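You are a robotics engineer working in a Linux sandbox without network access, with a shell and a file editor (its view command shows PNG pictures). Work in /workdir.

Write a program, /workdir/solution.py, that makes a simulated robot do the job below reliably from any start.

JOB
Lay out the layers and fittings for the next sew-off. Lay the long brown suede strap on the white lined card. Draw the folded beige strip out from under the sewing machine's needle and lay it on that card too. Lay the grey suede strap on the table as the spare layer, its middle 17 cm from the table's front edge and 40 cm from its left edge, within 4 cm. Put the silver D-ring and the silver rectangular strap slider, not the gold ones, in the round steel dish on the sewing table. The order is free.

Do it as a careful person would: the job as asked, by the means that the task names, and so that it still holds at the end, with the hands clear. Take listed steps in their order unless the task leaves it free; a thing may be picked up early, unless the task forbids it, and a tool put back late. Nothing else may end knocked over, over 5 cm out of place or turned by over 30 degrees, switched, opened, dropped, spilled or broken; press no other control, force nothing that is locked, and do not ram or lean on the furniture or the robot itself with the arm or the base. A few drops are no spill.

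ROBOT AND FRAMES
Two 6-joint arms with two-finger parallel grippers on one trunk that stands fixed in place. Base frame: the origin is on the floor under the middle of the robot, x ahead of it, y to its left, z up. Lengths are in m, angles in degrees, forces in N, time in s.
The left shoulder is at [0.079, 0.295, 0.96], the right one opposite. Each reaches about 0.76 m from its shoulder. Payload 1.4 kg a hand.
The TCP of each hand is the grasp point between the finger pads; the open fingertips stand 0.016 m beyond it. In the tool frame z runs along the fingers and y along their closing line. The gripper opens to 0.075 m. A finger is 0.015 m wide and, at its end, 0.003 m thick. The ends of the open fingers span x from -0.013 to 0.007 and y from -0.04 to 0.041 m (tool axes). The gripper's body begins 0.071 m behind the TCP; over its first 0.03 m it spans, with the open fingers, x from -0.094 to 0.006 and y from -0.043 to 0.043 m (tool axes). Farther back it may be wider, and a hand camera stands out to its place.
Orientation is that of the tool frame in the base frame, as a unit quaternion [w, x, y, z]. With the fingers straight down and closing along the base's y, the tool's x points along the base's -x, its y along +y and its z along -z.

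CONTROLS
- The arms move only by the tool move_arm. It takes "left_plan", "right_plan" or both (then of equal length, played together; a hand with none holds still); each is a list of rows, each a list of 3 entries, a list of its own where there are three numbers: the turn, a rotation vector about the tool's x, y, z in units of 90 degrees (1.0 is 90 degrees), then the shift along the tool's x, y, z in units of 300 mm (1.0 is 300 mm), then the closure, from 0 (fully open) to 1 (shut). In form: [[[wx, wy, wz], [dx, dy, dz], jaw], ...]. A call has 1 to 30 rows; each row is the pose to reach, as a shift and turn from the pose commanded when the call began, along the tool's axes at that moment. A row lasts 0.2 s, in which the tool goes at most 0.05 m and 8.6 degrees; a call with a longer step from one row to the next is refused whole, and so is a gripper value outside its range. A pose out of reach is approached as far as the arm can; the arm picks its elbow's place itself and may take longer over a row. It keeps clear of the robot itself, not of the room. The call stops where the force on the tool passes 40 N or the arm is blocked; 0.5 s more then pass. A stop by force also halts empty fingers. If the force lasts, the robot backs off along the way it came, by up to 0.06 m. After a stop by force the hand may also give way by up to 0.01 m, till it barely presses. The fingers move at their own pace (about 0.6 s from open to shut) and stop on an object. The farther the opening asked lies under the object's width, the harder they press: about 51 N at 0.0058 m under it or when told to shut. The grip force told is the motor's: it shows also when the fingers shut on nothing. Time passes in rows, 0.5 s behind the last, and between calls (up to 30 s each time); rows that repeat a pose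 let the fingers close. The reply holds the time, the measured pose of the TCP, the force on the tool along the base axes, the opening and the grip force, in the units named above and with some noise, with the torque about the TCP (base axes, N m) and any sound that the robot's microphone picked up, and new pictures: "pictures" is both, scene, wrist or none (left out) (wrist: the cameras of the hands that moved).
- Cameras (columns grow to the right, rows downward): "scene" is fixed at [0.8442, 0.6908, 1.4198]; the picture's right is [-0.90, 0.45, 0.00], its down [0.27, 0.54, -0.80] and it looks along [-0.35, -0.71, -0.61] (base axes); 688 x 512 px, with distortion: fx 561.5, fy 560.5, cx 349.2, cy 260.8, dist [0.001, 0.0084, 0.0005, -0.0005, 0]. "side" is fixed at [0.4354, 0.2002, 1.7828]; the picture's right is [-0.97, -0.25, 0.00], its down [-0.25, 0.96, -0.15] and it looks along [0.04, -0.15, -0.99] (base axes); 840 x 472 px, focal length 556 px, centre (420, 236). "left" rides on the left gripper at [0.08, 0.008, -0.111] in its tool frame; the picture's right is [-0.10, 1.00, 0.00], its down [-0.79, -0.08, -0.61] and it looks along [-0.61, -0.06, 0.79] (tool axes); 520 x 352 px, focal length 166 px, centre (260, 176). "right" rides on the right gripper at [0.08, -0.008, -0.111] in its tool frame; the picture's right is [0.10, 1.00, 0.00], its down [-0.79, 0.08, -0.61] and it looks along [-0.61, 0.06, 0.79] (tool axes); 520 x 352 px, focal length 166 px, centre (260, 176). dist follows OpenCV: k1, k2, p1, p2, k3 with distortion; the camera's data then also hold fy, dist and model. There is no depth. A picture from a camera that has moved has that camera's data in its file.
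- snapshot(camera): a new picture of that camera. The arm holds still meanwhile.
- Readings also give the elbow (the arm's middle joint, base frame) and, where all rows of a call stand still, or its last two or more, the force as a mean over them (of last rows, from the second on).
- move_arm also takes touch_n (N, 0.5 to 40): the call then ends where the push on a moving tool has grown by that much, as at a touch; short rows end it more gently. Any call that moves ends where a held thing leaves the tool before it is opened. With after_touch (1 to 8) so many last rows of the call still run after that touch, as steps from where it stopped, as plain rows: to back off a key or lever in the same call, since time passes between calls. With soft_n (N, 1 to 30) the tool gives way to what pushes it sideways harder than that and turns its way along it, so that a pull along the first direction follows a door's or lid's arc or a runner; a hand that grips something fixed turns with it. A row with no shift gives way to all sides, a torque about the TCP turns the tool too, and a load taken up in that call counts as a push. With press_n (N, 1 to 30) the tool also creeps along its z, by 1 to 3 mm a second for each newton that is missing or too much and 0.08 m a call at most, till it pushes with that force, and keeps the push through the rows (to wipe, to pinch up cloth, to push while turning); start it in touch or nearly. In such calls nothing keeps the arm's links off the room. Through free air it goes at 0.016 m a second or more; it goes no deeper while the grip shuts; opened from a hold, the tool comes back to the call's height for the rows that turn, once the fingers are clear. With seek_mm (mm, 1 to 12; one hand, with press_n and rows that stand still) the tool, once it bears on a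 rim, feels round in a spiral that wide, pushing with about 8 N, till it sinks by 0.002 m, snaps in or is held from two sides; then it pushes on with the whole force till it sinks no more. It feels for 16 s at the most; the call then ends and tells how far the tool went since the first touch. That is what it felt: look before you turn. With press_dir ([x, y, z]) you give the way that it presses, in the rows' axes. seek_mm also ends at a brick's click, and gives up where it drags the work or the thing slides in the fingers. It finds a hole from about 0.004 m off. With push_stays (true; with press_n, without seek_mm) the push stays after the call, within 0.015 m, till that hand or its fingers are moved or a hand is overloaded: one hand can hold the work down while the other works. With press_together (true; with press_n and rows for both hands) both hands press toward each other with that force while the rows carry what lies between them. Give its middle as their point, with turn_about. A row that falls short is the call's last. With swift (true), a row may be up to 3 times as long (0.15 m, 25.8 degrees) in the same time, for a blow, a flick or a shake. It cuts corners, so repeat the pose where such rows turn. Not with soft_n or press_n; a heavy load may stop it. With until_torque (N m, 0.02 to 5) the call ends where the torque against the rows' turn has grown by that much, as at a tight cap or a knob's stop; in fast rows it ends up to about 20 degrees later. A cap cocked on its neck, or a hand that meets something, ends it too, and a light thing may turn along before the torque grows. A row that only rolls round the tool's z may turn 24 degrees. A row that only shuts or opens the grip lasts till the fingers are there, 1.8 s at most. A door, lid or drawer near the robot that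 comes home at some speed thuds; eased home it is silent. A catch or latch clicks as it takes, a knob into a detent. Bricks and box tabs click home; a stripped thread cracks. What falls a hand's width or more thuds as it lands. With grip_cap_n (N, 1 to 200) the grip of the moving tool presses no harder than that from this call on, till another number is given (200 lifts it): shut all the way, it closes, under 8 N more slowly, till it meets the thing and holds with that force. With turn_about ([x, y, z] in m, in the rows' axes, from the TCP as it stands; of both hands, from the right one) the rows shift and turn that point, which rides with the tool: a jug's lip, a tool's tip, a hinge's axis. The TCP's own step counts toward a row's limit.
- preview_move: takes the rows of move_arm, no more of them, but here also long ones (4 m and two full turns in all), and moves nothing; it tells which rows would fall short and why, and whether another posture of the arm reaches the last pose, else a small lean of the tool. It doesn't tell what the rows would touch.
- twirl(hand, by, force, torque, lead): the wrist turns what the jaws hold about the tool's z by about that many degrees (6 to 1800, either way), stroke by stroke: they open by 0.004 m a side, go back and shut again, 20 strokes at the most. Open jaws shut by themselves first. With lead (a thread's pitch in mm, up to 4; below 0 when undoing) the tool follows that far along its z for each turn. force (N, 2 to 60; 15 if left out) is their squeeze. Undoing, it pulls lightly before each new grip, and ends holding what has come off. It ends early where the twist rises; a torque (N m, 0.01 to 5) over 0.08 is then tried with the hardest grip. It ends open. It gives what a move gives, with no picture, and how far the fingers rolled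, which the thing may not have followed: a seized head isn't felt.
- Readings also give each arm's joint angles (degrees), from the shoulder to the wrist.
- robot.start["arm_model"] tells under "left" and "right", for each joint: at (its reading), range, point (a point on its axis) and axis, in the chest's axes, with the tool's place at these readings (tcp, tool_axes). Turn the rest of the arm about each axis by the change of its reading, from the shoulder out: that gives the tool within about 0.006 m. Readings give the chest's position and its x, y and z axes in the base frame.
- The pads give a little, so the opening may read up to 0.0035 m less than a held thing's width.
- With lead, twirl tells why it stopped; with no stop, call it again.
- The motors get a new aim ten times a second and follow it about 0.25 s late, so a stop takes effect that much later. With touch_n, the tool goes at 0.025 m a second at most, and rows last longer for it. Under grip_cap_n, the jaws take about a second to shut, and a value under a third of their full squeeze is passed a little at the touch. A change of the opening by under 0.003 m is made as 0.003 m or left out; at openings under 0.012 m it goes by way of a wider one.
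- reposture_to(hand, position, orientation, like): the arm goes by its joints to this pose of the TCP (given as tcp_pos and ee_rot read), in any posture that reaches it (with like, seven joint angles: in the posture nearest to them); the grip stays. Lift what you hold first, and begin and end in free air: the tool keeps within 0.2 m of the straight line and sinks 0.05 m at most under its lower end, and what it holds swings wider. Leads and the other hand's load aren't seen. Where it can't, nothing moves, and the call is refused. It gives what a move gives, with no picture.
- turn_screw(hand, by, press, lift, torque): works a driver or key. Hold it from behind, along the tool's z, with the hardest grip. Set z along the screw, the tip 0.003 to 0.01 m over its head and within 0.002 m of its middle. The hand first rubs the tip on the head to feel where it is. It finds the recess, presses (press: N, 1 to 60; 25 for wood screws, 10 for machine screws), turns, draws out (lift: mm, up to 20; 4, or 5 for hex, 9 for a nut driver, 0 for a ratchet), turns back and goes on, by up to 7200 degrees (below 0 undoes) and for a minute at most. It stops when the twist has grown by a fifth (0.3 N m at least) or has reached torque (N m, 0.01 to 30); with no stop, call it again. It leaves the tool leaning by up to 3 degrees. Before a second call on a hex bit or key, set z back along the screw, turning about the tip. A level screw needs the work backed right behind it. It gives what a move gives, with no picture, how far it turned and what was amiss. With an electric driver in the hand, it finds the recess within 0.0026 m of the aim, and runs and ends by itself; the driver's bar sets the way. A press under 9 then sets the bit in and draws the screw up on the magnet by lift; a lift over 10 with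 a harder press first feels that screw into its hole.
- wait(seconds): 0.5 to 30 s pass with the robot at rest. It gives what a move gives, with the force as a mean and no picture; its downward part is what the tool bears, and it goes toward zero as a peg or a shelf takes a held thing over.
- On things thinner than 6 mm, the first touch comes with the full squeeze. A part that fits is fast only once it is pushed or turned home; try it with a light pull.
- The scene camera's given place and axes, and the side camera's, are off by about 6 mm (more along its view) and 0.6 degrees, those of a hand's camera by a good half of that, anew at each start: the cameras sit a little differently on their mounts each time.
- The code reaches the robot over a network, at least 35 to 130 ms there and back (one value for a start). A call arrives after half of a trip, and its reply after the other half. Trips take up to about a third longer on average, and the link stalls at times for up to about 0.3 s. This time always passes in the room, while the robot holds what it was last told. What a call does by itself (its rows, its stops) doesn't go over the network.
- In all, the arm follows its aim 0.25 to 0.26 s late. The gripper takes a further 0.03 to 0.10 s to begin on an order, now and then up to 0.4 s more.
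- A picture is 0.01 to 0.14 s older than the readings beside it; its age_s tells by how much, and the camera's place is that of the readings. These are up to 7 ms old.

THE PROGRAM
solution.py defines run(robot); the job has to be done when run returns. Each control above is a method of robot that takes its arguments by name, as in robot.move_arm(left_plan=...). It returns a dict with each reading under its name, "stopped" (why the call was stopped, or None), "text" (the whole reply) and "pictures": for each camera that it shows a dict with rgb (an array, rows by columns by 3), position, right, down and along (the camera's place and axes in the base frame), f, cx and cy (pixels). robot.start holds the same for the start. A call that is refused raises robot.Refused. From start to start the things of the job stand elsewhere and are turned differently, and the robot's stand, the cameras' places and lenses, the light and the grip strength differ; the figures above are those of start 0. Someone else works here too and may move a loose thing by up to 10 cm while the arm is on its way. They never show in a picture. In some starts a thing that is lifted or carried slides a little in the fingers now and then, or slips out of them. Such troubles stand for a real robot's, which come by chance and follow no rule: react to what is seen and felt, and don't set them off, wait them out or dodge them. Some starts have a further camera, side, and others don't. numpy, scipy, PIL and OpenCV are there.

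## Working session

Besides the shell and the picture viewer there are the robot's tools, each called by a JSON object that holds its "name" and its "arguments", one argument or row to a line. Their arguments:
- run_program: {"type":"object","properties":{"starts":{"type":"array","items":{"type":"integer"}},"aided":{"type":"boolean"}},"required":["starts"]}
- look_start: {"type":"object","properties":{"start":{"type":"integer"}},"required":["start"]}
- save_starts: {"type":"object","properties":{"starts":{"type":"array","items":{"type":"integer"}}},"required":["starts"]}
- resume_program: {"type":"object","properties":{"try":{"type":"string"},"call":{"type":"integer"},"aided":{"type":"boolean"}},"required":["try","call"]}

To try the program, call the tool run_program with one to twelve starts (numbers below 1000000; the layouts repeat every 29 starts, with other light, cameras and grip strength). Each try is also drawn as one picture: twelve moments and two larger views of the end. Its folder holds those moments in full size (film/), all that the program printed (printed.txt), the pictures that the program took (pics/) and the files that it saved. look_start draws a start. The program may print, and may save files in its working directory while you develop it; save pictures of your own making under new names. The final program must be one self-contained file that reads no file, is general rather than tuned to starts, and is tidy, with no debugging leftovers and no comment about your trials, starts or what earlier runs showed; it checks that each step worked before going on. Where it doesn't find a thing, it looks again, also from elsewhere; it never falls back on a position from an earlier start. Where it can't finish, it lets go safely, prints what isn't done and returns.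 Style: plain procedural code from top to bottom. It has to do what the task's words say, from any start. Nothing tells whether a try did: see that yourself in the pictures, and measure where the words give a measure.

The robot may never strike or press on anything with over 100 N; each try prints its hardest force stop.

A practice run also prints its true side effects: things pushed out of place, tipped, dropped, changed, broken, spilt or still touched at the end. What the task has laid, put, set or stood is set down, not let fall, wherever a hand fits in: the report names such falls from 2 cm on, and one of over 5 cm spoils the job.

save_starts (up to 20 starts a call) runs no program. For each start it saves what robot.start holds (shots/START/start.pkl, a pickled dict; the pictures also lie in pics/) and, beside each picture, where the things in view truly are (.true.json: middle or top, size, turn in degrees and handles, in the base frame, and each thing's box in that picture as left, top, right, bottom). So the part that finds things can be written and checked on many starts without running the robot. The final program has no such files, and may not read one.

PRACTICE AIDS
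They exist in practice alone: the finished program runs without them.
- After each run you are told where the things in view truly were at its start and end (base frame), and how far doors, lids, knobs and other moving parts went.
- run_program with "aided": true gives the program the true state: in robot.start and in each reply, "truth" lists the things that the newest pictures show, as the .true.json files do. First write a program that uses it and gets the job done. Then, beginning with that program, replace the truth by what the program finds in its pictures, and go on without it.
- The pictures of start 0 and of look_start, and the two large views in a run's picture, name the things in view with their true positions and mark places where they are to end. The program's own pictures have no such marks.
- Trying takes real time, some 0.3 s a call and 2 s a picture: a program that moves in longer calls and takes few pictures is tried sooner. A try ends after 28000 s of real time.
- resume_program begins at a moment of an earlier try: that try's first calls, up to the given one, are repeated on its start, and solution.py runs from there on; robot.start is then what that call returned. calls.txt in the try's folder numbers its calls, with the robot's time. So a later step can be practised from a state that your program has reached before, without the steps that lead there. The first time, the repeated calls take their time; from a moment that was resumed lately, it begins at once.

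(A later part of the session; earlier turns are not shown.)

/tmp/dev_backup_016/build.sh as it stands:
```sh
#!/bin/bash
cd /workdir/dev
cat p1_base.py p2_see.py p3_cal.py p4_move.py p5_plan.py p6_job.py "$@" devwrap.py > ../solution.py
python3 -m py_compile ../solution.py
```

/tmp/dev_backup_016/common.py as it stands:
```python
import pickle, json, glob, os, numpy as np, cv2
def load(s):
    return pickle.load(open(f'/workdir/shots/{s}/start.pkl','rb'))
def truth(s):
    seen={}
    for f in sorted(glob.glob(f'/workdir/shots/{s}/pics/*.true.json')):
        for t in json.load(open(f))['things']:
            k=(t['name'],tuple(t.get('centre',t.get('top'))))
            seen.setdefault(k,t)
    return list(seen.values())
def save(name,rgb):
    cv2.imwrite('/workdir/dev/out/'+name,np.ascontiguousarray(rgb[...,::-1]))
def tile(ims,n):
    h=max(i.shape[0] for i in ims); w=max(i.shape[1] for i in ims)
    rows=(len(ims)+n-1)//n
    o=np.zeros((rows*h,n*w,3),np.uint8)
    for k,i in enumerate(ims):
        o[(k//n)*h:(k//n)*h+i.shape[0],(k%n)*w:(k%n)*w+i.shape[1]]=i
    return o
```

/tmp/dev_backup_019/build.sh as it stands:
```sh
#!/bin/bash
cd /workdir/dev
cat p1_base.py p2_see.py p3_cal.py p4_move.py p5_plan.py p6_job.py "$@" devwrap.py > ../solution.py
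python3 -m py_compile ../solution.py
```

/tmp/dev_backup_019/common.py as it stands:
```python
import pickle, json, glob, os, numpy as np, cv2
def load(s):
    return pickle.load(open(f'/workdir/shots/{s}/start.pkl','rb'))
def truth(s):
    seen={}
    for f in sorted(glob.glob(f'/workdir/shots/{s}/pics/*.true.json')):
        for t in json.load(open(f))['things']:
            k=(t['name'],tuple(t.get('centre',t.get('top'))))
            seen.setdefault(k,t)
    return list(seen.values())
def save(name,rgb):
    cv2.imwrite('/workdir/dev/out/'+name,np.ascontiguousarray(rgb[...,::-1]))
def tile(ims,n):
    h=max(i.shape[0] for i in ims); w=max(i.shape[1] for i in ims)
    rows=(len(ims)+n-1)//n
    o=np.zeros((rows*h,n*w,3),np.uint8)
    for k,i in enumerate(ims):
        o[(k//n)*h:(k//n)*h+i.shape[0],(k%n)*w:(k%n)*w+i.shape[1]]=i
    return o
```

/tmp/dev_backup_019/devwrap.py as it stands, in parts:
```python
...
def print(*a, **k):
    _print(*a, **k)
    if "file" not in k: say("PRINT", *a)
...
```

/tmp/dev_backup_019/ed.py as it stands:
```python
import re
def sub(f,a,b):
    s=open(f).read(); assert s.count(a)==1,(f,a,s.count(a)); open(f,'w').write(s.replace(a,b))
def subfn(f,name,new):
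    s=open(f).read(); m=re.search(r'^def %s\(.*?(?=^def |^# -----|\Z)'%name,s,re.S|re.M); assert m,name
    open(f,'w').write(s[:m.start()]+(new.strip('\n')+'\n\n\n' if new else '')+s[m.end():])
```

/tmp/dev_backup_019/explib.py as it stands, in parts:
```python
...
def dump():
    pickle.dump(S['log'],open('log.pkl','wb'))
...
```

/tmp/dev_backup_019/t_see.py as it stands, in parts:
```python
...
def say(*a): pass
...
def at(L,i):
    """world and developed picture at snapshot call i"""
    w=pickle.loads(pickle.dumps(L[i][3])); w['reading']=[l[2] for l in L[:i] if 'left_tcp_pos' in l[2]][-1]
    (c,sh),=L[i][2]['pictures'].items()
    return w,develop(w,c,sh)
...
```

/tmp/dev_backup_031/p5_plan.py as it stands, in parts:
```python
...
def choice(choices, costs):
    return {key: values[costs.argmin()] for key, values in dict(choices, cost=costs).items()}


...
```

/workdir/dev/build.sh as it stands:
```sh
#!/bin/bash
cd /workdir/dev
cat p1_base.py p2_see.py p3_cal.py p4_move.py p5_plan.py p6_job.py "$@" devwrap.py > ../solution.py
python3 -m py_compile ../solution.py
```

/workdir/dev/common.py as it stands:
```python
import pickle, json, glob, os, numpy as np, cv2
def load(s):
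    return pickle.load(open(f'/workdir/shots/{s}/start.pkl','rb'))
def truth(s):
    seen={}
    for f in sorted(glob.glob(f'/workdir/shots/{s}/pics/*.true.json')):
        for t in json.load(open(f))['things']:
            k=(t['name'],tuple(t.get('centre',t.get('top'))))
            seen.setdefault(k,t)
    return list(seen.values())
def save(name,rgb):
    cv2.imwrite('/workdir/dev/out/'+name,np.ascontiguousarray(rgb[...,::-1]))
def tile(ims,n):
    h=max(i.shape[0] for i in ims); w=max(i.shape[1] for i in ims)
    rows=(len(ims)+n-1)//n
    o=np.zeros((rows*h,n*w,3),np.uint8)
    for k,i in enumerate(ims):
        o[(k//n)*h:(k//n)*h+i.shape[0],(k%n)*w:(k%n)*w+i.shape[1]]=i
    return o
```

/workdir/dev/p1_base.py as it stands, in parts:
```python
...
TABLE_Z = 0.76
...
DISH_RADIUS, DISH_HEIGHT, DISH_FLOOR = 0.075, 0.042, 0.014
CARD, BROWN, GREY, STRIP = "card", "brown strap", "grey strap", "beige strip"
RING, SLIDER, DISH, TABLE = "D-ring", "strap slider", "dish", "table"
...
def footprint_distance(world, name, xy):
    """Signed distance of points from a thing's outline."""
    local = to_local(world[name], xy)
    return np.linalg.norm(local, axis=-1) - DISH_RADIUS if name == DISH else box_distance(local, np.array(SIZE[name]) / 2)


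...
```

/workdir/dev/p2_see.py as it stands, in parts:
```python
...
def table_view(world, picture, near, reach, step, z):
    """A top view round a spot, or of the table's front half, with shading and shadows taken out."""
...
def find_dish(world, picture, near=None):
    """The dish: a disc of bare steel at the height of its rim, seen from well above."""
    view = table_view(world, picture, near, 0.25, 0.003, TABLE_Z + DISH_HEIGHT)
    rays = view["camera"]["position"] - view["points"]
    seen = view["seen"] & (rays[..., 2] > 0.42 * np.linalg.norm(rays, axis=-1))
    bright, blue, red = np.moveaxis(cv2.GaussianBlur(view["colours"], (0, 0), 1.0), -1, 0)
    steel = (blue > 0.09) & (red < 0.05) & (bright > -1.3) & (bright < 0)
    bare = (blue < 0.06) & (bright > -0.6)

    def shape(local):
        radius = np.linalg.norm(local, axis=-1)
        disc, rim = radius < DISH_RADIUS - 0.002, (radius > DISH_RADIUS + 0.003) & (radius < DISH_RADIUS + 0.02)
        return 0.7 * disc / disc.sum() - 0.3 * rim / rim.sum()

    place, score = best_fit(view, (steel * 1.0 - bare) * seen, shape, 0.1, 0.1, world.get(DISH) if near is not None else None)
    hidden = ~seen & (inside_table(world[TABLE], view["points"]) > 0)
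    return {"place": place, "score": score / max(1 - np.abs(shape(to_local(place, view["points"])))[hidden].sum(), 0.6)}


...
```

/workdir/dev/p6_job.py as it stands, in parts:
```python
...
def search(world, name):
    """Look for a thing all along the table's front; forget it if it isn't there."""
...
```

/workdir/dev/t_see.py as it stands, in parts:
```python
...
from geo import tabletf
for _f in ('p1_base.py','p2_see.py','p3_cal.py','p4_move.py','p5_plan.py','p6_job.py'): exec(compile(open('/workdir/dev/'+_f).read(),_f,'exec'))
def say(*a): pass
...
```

```bash
cd /workdir/dev; cat p6_job.py
```

```text
# ---------------------------------------------------------------- keeping track of the things

def find(world, picture, name, near=None):
    """The thing's place and score in this picture, or None if it doesn't show clearly."""
    if name in FITTINGS:
        found = find_fittings(world, picture, near).get(name)
    else:
        found = find_dish(world, picture, near) if name == DISH else find_sheet(world, picture, name, near)
    say("  find", picture["name"], name, found and (found["place"].round(3), round(found["score"], 2))) if near is not None else 0
    return found if found and found["score"] > LEAST_SCORE[name] else None


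def update(world, picture, name, near=None):
    """Note where a thing shows near a spot or its last place; tells whether it showed."""
    near = world.get(name) if near is None else near
    found = picture and near is not None and find(world, picture, name, near)
    if found:
        world[name] = found["place"]
    return bool(found)


def glance(world, name, cameras):
    """Look whether a thing is still where it was, with these cameras till one shows it; tells whether one did."""
    return any(update(world, take_picture(world, camera), name) for camera in cameras)


def is_near(world, name, spot, distance):
    return name in world and footprint_distance(world, name, spot) < distance


def shows_in_dish(world, picture, name):
    """Whether this picture shows the fitting in the dish; notes its place if so."""
    found = update(world, picture, DISH) and find_in_dish(world, picture, name)
    say("  in dish", name, found and (found["place"].round(3), round(found["score"], 2)))
    if found and found["score"] > LEAST_SCORE_IN_DISH:
        world[name] = found["place"]
        return True
    return False


def look_at(world, spot, distance, heading, tilt=0.0, hands=HANDS):
    """A picture of a spot by the hand that gets there best, or None if none does."""
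    plans = {hand: plan_look(world, hand, spot, distance, world[TABLE][2] + heading * DEG, tilt * DEG) for hand in hands}
    hand = min(plans, key=lambda key: plans[key][0] + 0.7 * world["parked"][key])
    cost, tip, tool = plans[hand]
    if not np.isfinite(cost) or not attempt(travel, world, hand, tip, tool):
        return None
    set_gap(world, hand, FULL_GAP)
    return take_picture(world, hand)


def fixed_views(world):
    """Pictures of the fixed cameras, each taken when it is asked for, with the arms out of the way."""
    park_both(world)
    for camera in world["camera errors"]:
        yield take_picture(world, camera)


def views_of(world, spot, small=False, tilt=0):
    """Pictures of a spot, each taken when it is asked for: by the fixed cameras if they will do, then from three sides."""
    if not small:
        yield from fixed_views(world)
    for heading in (0, 50, -50):
        picture = look_at(world, spot, 0.22 if small else 0.28, heading, tilt)
        if picture:
            yield picture


def sight(world, picture, name, near):
    """Whether a picture shows the thing near this spot, on the table or in the dish; notes its place if so."""
    if name in FITTINGS and is_near(world, DISH, near, 0.05) and shows_in_dish(world, picture, name):
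        return True
    found = update(world, picture, name, near)
    if found and name in FITTINGS and is_near(world, DISH, world[name], -0.015):
        del world[DISH]  # there is bare table where the dish was
    return found


def search(world, name):
    """Look for a thing all along the table's front; forget it if it isn't there."""
    spots = to_base(world[TABLE], [(0.17, -along) for along in np.arange(0.1, 1.4, 0.17)])
    last = world.pop(name, world[TABLE])
    for count, spot in enumerate(sorted(spots, key=lambda spot: np.linalg.norm(spot - last[:2]))):
        picture = look_at(world, at_height(spot, TABLE_Z), 0.22 if name in FITTINGS else 0.28, (0, 50, -50)[count % 3])
        if sight(world, picture, name, spot):
            return
    raise RuntimeError("the %s can't be found" % name)


def note_strip_end(world, pictures):
    """Note where these pictures show the strip's end on the machine; its first place also tells where the machine stands.

    A fixed camera may be dazzled or have the machine in its way, so each is also left out in turn.
    """
    finds = [find_strip_end(world, [picture for picture in pictures if picture["name"] != camera])
             for camera in (None, *world["camera errors"])]
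    found = max(finds, key=lambda find: find["score"])
    say("strip end", found["place"], found["score"], to_local(world[TABLE], found["place"]))
    if found["score"] > LEAST_SCORE[MACHINE]:
        world["strip end"] = found["place"]
        world.setdefault(MACHINE, found["place"])


def look_for_strip_end(world):
    """Look at the machine from several sides, or for it along the table, till the strip's end shows."""
    spots = [world[MACHINE][:2]] if MACHINE in world else to_base(world[TABLE], [(0.35, -0.75), (0.35, -0.5), (0.35, -1.0)])
    for spot in spots:
        if "strip end" not in world:
            note_strip_end(world, list(views_of(world, at_height(spot, BED_Z), tilt=20)))


def survey(world):
    """Find the table, look over its front half with both hands, calibrate, and find the things."""
    shots = world["reading"]["pictures"]
    for names in (["scene"], shots, shots):
        pictures = [develop(world, name, shots[name]) for name in names]
        world[TABLE] = find_table(world, pictures)
    note_best(world, DISH, [find(world, picture, DISH) for picture in pictures if picture["name"] not in HANDS], 0.05)
    for hand, inward in zip(HANDS, (-1, 1)):
        foot = to_local(world[TABLE], world["arms"][hand]["point"][0])
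        for back, across, distance, heading, tilt in SURVEY:
            spot = at_height(to_base(world[TABLE], (back, foot[1] + inward * across)), TABLE_Z)
            pictures.append(look_at(world, spot, distance, heading * inward, tilt, [hand]))
    pictures = [picture for picture in (*pictures, *fixed_views(world)) if picture]
    calibrate(world, pictures)
    for name in (DISH, RING, SLIDER):
        note_best(world, name, [find(world, picture, name) for picture in pictures], 0.015)
    for picture in pictures:  # the dish may have been moved meanwhile, so the latest sight of it counts
        update(world, picture, DISH)
    world["offcuts"] = find_offcuts(world, pictures)
    note_strip_end(world, pictures)
    say({name: world[name].round(3) for name in SIZE if name in world})


def is_in_place(world, name):
    """Whether a thing, where it was last seen, lies as the job asks."""
    if name not in world or DESTINATION[name] not in world:
        return False
    local = to_local(world[DESTINATION[name]], world[name])
    if name == GREY:
        return np.linalg.norm(local - SPARE_SPOT) < 0.03
    return np.linalg.norm(local / (DISH_RADIUS - 0.015 if name in FITTINGS else (0.042, 0.034))) < 1


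def inspect(world, names):
    """See where these things, which lay together when last seen, are now.

    Unless they show in their places, more views are taken, and the place in the midst of all is believed.
    """
    places = {name: [] for name in names if name in world}
    if not places:
        return
    for picture in views_of(world, at_height(world[list(places)[0]], TABLE_Z), names[0] in FITTINGS):
        for name, seen in places.items():
            if sight(world, picture, name, world[name]):
                seen.insert(0, world[name])
                world[name] = min(seen, key=lambda place: np.linalg.norm((seen - place)[:, :2], axis=1).sum())
        if all(seen and (name == CARD or is_in_place(world, name)) for name, seen in places.items()):
            return
    for name, seen in places.items():
        if not seen and name != CARD:
            attempt(search, world, name)


# ---------------------------------------------------------------- moving the things

def grip(world, name, pinch, leeway=0.009, squeeze=FULL_SQUEEZE):
    """Come down round the thing, shut the fingers and check that they hold it.

    Suede that buckles downward lifts the soft arm, and then hangs that far below the fingertips.
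    """
    hand = pinch["hand"]
    slide(world, hand, pinch["tip"] + 0.014 * UP, pinch["tool"], 0.012)
    height = np.clip(pose_of(world, hand)[0][2] - pinch["tip"][2], 0.007, 0.014)
    settle(world, hand, pinch["tip"] + height * UP, pinch["tool"], 0.004)
    height = touch_down(world, hand, pinch["tip"], pinch["tool"], leeway, 0.008)
    if height > 0.01:
        raise RuntimeError("the fingers met something beside the %s" % name)
    set_gap(world, hand, 0, squeeze)
    say("gap", gap_of(world, hand), world["reading"][hand + "_finger_force"], (pose_of(world, hand)[0] - pinch["tip"]).round(4))
    if gap_of(world, hand) <= (0.015 if name in FITTINGS else 0.003 if squeeze == FOLD_SQUEEZE else EMPTY_GAP):
        raise RuntimeError("the fingers missed the %s" % name)
    ahead = np.append(pinch["tool"][[1, 0], 1] * [1, -1], 0) @ pinch["tool"]
    radius = 0.006 if name in FITTINGS else 0.015
    spread = np.linspace(-1, 1, 7) * (SIZE[name][0] / 2 - radius) - pinch["offset"]
    world["load"] = [np.append(TIP + along * ahead + radius * UP @ pinch["tool"], radius) for along in spread]
    world["pinch"] = dict(pinch, hang=max(pose_of(world, hand)[0][2] - pinch["tip"][2] - height, 0))


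def holds(world, hand):
    return world["jaw"][hand] == 1 and gap_of(world, hand) > EMPTY_GAP


def pick_up(world, name):
    """Bring a hand over the thing and look, till it lies where the pinch is planned; pinch and lift it."""
    for _ in range(5):
        pinch, planned = plan_pinch(world, name), world[name]
        hand = pinch["hand"]
        travel(world, hand, pinch["tip"] + 0.055 * UP, pinch["tool"], within=0.008)
        set_gap(world, hand, FULL_GAP)
        picture = take_picture(world, hand)
        if is_near(world, DISH, planned, 0.13) and not update(world, picture, DISH):
            glance(world, DISH, world["camera errors"])
        for other in FITTINGS:
            if other != name and is_near(world, other, planned, 0.08) and not is_in_place(world, other):
                update(world, picture, other)
        if not update(world, picture, name):
            inspect(world, [name])
        if name not in world or is_in_place(world, name):
            return
        if np.linalg.norm(world[name][:2] - planned[:2]) < 0.015:
            pinch = plan_pinch(world, name, [hand])
            travel(world, hand, pinch["tip"] + 0.04 * UP, pinch["tool"], 0.04)
            set_gap(world, hand, pinch["gap"])
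            grip(world, name, pinch)
            return slide(world, hand, pinch["tip"] + 0.028 * UP, pinch["tool"])
    raise RuntimeError("the %s doesn't stay put" % name)


def draw_out(world):
    """Slide the strip by its fold out from under the needle, and let go of it there, on the machine's bed."""
    pinch, end = plan_pinch(world, STRIP, step=DRAW), world["strip end"]
    hand, tip, tool = pinch["hand"], pinch["tip"], pinch["tool"]
    travel(world, hand, tip + path_of(world, DRAW)[1], tool, 0.08, 0.006)
    set_gap(world, hand, pinch["gap"])
    del world["strip end"]
    grip(world, STRIP, pinch, squeeze=FOLD_SQUEEZE)
    tip = pose_of(world, hand)[0]
    world["bed level"] = tip[2]
    drawn = to_local(world[MACHINE], end)[0] * np.append(axes_of(world[MACHINE])[0], 0)
    for shift in path_of(world, DRAW):
        slide(world, hand, tip - drawn + shift, tool, 0.008)
        DEV.get("tell", lambda w: 0)(world)
    settle(world, hand, tip - drawn + shift, tool, 0.003)
    if not holds(world, hand):
        raise RuntimeError("the %s slipped out of the fingers" % STRIP)
    say("drawn", gap_of(world, hand), (pose_of(world, hand)[0] - tip).round(4))
    world["strip end"], world["load"] = end + np.append((pose_of(world, hand)[0] - tip)[:2], 0), []
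    set_gap(world, hand, pinch["gap"])
    DEV.get("tell", lambda w: 0)(world)
    ease_up(world, hand, tool, 0.01)


def lift_off(world):
    """Pinch the drawn strip on its flat part and lift it off the machine's bed."""
    pinch = plan_pinch(world, STRIP, [hand for hand in HANDS if not world["parked"][hand]] or HANDS, LIFT)
    hand, tip, tool = pinch["hand"], pinch["tip"], pinch["tool"]
    travel(world, hand, tip + path_of(world, LIFT)[0], tool, 0.08)
    set_gap(world, hand, pinch["gap"])
    del world["strip end"]
    DEV.get("tell", lambda w: 0)(world)
    grip(world, STRIP, pinch, leeway=0)
    world["pinch"]["hang"] = np.clip(pose_of(world, hand)[0][2] - world["bed level"] + 0.01, 0, world["pinch"]["hang"])
    for shift in path_of(world, LIFT):
        DEV.get("tell", lambda w: 0)(world)
        slide(world, hand, tip + shift, tool, 0.01)


def hover(world, name, lay):
    """Carry the held thing, low, to just above where it is to be laid."""
    height = 0.045 if name in FITTINGS else 0.03 + world["pinch"]["hang"]
    travel(world, world["pinch"]["hand"], lay["tip"] + height * UP, lay["tool"], min(height, 0.04), 0.008)


def carry(world, name):
    """Carry the held thing to its goal, or to a free spot if it can't be laid there now; gives the way to lay it."""
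    pinch, destination, fixed = world["pinch"], DESTINATION[name], list(world["camera errors"])[::-1]
    if destination != TABLE:
        glance(world, destination, fixed)
    if name == BROWN:  # it comes in from the side, past the strip's curled end
        lay = plan_lay(world, pinch["hand"], goal_of(world, name, 0.03), pinch)
        if np.isfinite(lay["cost"]):
            hover(world, name, lay)
    for _ in range(4):
        goal = goal_of(world, name)
        lay = plan_lay(world, pinch["hand"], goal, pinch)
        say("lay cost %.1f tilt %d heading %d" % (lay["cost"], lay["tilt"] / DEG, lay["heading"] / DEG))
        if not np.isfinite(lay["cost"]):
            break
        hover(world, name, lay)
        shown = destination == TABLE or glance(world, destination, [pinch["hand"], *fixed])
        if destination == DISH and not shown:  # unlike the card, it can't be hidden by what is held
            del world[DISH]
            break
        if np.linalg.norm(goal_of(world, name)["place"][:2] - goal["place"][:2]) < 0.006:
            return lay
    return carry_aside(world, name)


def carry_aside(world, name):
    lay = plan_stopover(world, world["pinch"]["hand"], name, world["pinch"])
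    hover(world, name, lay)
    return lay


def set_down(world, name, lay):
    """Lower the held thing till it rests, and let go with the fingertips just clear, so that they drag nothing along."""
    hand, hang = world["pinch"]["hand"], world["pinch"]["hang"]
    touch_down(world, hand, lay["tip"] + hang * UP, lay["tool"], 0.005, 0.014)
    ease_up(world, hand, lay["tool"], 0.003 if name in FITTINGS else max(0.003, 0.007 - hang) + 0.03 * abs(lay["tool"][2, 1]))
    if not holds(world, hand):
        raise RuntimeError("the %s slipped out of the fingers" % name)
    say("release", gap_of(world, hand), (pose_of(world, hand)[0] - lay["tip"]).round(4))
    set_gap(world, hand, gap_of(world, hand) + 0.014 if name in FITTINGS else 0.046)
    note_dropped(world, name)
    back_off(world, hand, 0.07)


def note_dropped(world, name):
    """The held thing has left the hand; note where to look for it, unless that is on the machine."""
    tip, tool = pose_of(world, world["pinch"]["hand"])
    heading = np.arctan2(-tool[0, 1], tool[1, 1])
    middle = to_base(np.append(tip[:2], heading), (-world["pinch"]["offset"], 0))
    if name != STRIP or name in world or to_local(world[MACHINE], middle)[0] < -0.04:
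        world[name] = np.append(middle, heading)
    world["load"] = []


def transfer(world, name):
    """Move one thing to its goal, unless it turns out to lie there."""
    if DESTINATION[name] not in world:
        search(world, DESTINATION[name])
    if name == STRIP and name not in world:
        look_for_strip_end(world)
    if name == STRIP and "strip end" in world:
        if to_local(world[MACHINE], world["strip end"])[0] > -0.05:
            draw_out(world)
        lift_off(world)
    else:
        if name not in world:
            search(world, name)
        if not is_in_place(world, name):
            pick_up(world, name)
    if world["load"]:
        set_down(world, name, carry(world, name))


def put_aside(world, name):
    set_down(world, name, carry_aside(world, name))


def recover(world, name):
    """After a mishap, put down what is still held, or note where it fell, and draw the hand clear."""
    hand = world["pinch"]["hand"] if world["load"] else None
    wait(world, 1.5)
    if hand and holds(world, hand):
        attempt(put_aside, world, name)
    if world["load"] and holds(world, hand):
        tip, tool = pose_of(world, hand)
        attempt(set_down, world, name, {"tip": at_height(tip, TABLE_Z), "tool": tool})
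    if world["load"]:
        note_dropped(world, name)
    for hand in HANDS:
        if not world["parked"][hand]:
            attempt(set_gap, world, hand, max(gap_of(world, hand), 0.03 if name in FITTINGS else 0.055))
            attempt(back_off, world, hand, 0.06)


def attempt(action, world, *arguments):
    """Do a step; tells whether it went without a mishap."""
    try:
        action(world, *arguments)
    except (RuntimeError, world["robot"].Refused) as mishap:
        print("Mishap: %s." % mishap)
        return False
    return True


def lay_out(world):
    """Move each thing till it is seen in its place; then look all over once more, and mend what isn't right."""
    tries = dict.fromkeys(DESTINATION, 0)
    for _ in range(3):
        for name in DESTINATION:
            while not is_in_place(world, name) and tries[name] < 6:
                tries[name] += 1
                say("=====", name)
                if not attempt(transfer, world, name):
                    recover(world, name)
                inspect(world, [name, CARD] if DESTINATION[name] == CARD else [name])
        say("===== final")
        for names in ([STRIP, BROWN, CARD], [GREY], FITTINGS):
            inspect(world, names)
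        if all(is_in_place(world, name) for name in DESTINATION):
            return


def run(robot):
    start = robot.start
    world = {"robot": robot, "reading": start, "arms": {hand: read_arm(start, hand) for hand in HANDS},
             "camera errors": {name: np.zeros(6) for name in start["pictures"] if name not in HANDS},
             "jaw": dict.fromkeys(HANDS, 0.0), "parked": dict.fromkeys(HANDS, False), "load": [], "bed level": BED_Z + 0.005}
    world["command"] = {hand: joints_of(world, hand) for hand in HANDS}
    DEV["world"] = world
    if attempt(survey, world):
        attempt(lay_out, world)
    park_both(world)
    missing = [name for name in DESTINATION if not is_in_place(world, name)]
    print("Not done: %s." % ", ".join(missing) if missing else "All is laid out.")
```

```bash
cd /workdir/dev; cat > t_d3.py <<'E'
from t_see import *
import re, multiprocessing as mp
cv2.setNumThreads(1)
def one(run):
    L=pickle.load(open(run+'/log.pkl','rb')); T=open(run+'/say.txt').read(); D=[];C=[]; true=None
    first=int(re.search(r'(\d+) miss',T).group(1)); last=int(re.search(r'(\d+) ===== beige',T).group(1))
    for i,l in enumerate(L[:last]):
        if l[0]=='snapshot' and i>=first:
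            w,p=at(L,i)
            if DISH not in w or CARD not in w: continue
            for n,O,z in ((DISH,D,DISH_HEIGHT),(CARD,C,0.001)):
                v=table_view(w,p,w[n],0.25,0.003,TABLE_Z+z)
                m=v['seen']&(footprint_distance(w,n,v['points'])<-0.008)
                c=cv2.GaussianBlur(v['colours'],(0,0),1.0)[m]
                if len(c)>300: O.append(c[np.random.default_rng(0).choice(len(c),300)])
    return np.array(D),np.array(C)
runs=[r for p in ('027','031') for r in sorted(glob.glob('/workdir/runs/'+p+'*')) if '217' not in r]
with mp.Pool(2) as P: A=P.map(one,runs)
D=np.concatenate([a[0] for a in A if len(a[0])]); C=np.concatenate([a[1] for a in A if len(a[1])])
pickle.dump((D,C),open('/tmp/dc.pkl','wb'))
for n,X in (('dish',D),('card',C)):
    print(n,X.shape); print(np.percentile(X.reshape(-1,3),[1,5,25,50,75,95,99],0).T.round(2))
E
time python3 t_d3.py
```

```text
dish (135, 300, 3)
[[-1.36 -1.19 -0.86 -0.51 -0.12  0.5   0.76]
 [ 0.01  0.11  0.19  0.22  0.26  0.37  0.53]
 [-0.12 -0.08 -0.05 -0.04 -0.03 -0.01  0.03]]
card (112, 300, 3)
[[-0.25 -0.12  0.04  0.06  0.08  0.1   0.14]
 [ 0.21  0.24  0.27  0.29  0.3   0.32  0.33]
 [-0.08 -0.08 -0.07 -0.06 -0.06 -0.05 -0.04]]
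real	0m7.439s
user	0m12.116s
sys	0m1.037s
```

```bash
cd /workdir/dev; python3 - <<'E'
from ed import *
sub('p2_see.py',"& (bright > -1.3) & (bright < 0)\n","& (bright > -1.3) & (np.abs(bright - 0.05) > 0.08)\n")
sub('p2_see.py','"""The dish: a disc of bare steel at the height of its rim, seen from well above."""','"""The dish, seen from well above: a disc at the height of its rim, as blue as the card but darker or brighter."""')
E
time python3 t_d.py
```

```text
survey 221 103 good [0.16 0.39 0.71 0.82 0.92] err [11. 39. 50.] bad [(0.65, 846, '209', 4, 'left'), (0.59, 67, '203', 20, 'right'), (0.57, 71, '213', 13, 'left'), (0.51, 921, '216', 34, 'scene'), (0.51, 835, '213', 4, 'left')]
hover 54 0 good [0.67 0.71 0.8  0.86 0.94] err [ 5.  9. 10.] bad []
other 185 12 good [0.08 0.11 0.55 0.82 0.93] err [ 5.  9. 10.] bad [(0.81, 24, '209', 38, 'right'), (0.46, 144, '212', 88, 'side'), (0.4, 261, '220', 91, 'side'), (0.3, 284, '212', 89, 'scene'), (0.26, 288, '204', 60, 'right')]
absent 18 233 good [0.   0.   0.14 0.18 0.28] err [0. 0. 0.] bad [(0.46, 540, '216', 85, 'scene'), (0.45, 255, '220', 87, 'side'), (0.42, 322, '211', 85, 'side'), (0.4, 522, '204', 85, 'scene'), (0.39, 581, '204', 111, 'scene')]p2_see.py:262: RuntimeWarning: invalid value encountered in divide
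  return 0.7 * disc / disc.sum() - 0.3 * rim / rim.sum()
p2_see.py:262: RuntimeWarning: invalid value encountered in divide
  return 0.7 * disc / disc.sum() - 0.3 * rim / rim.sum()

real	0m33.910s
user	0m58.886s
sys	0m1.245s
```

```bash
cd /workdir/dev; ./build.sh && mkdir -p /tmp/dev_backup_032 && cp p?_*.py /tmp/dev_backup_032/
```

```text
(no output)
```

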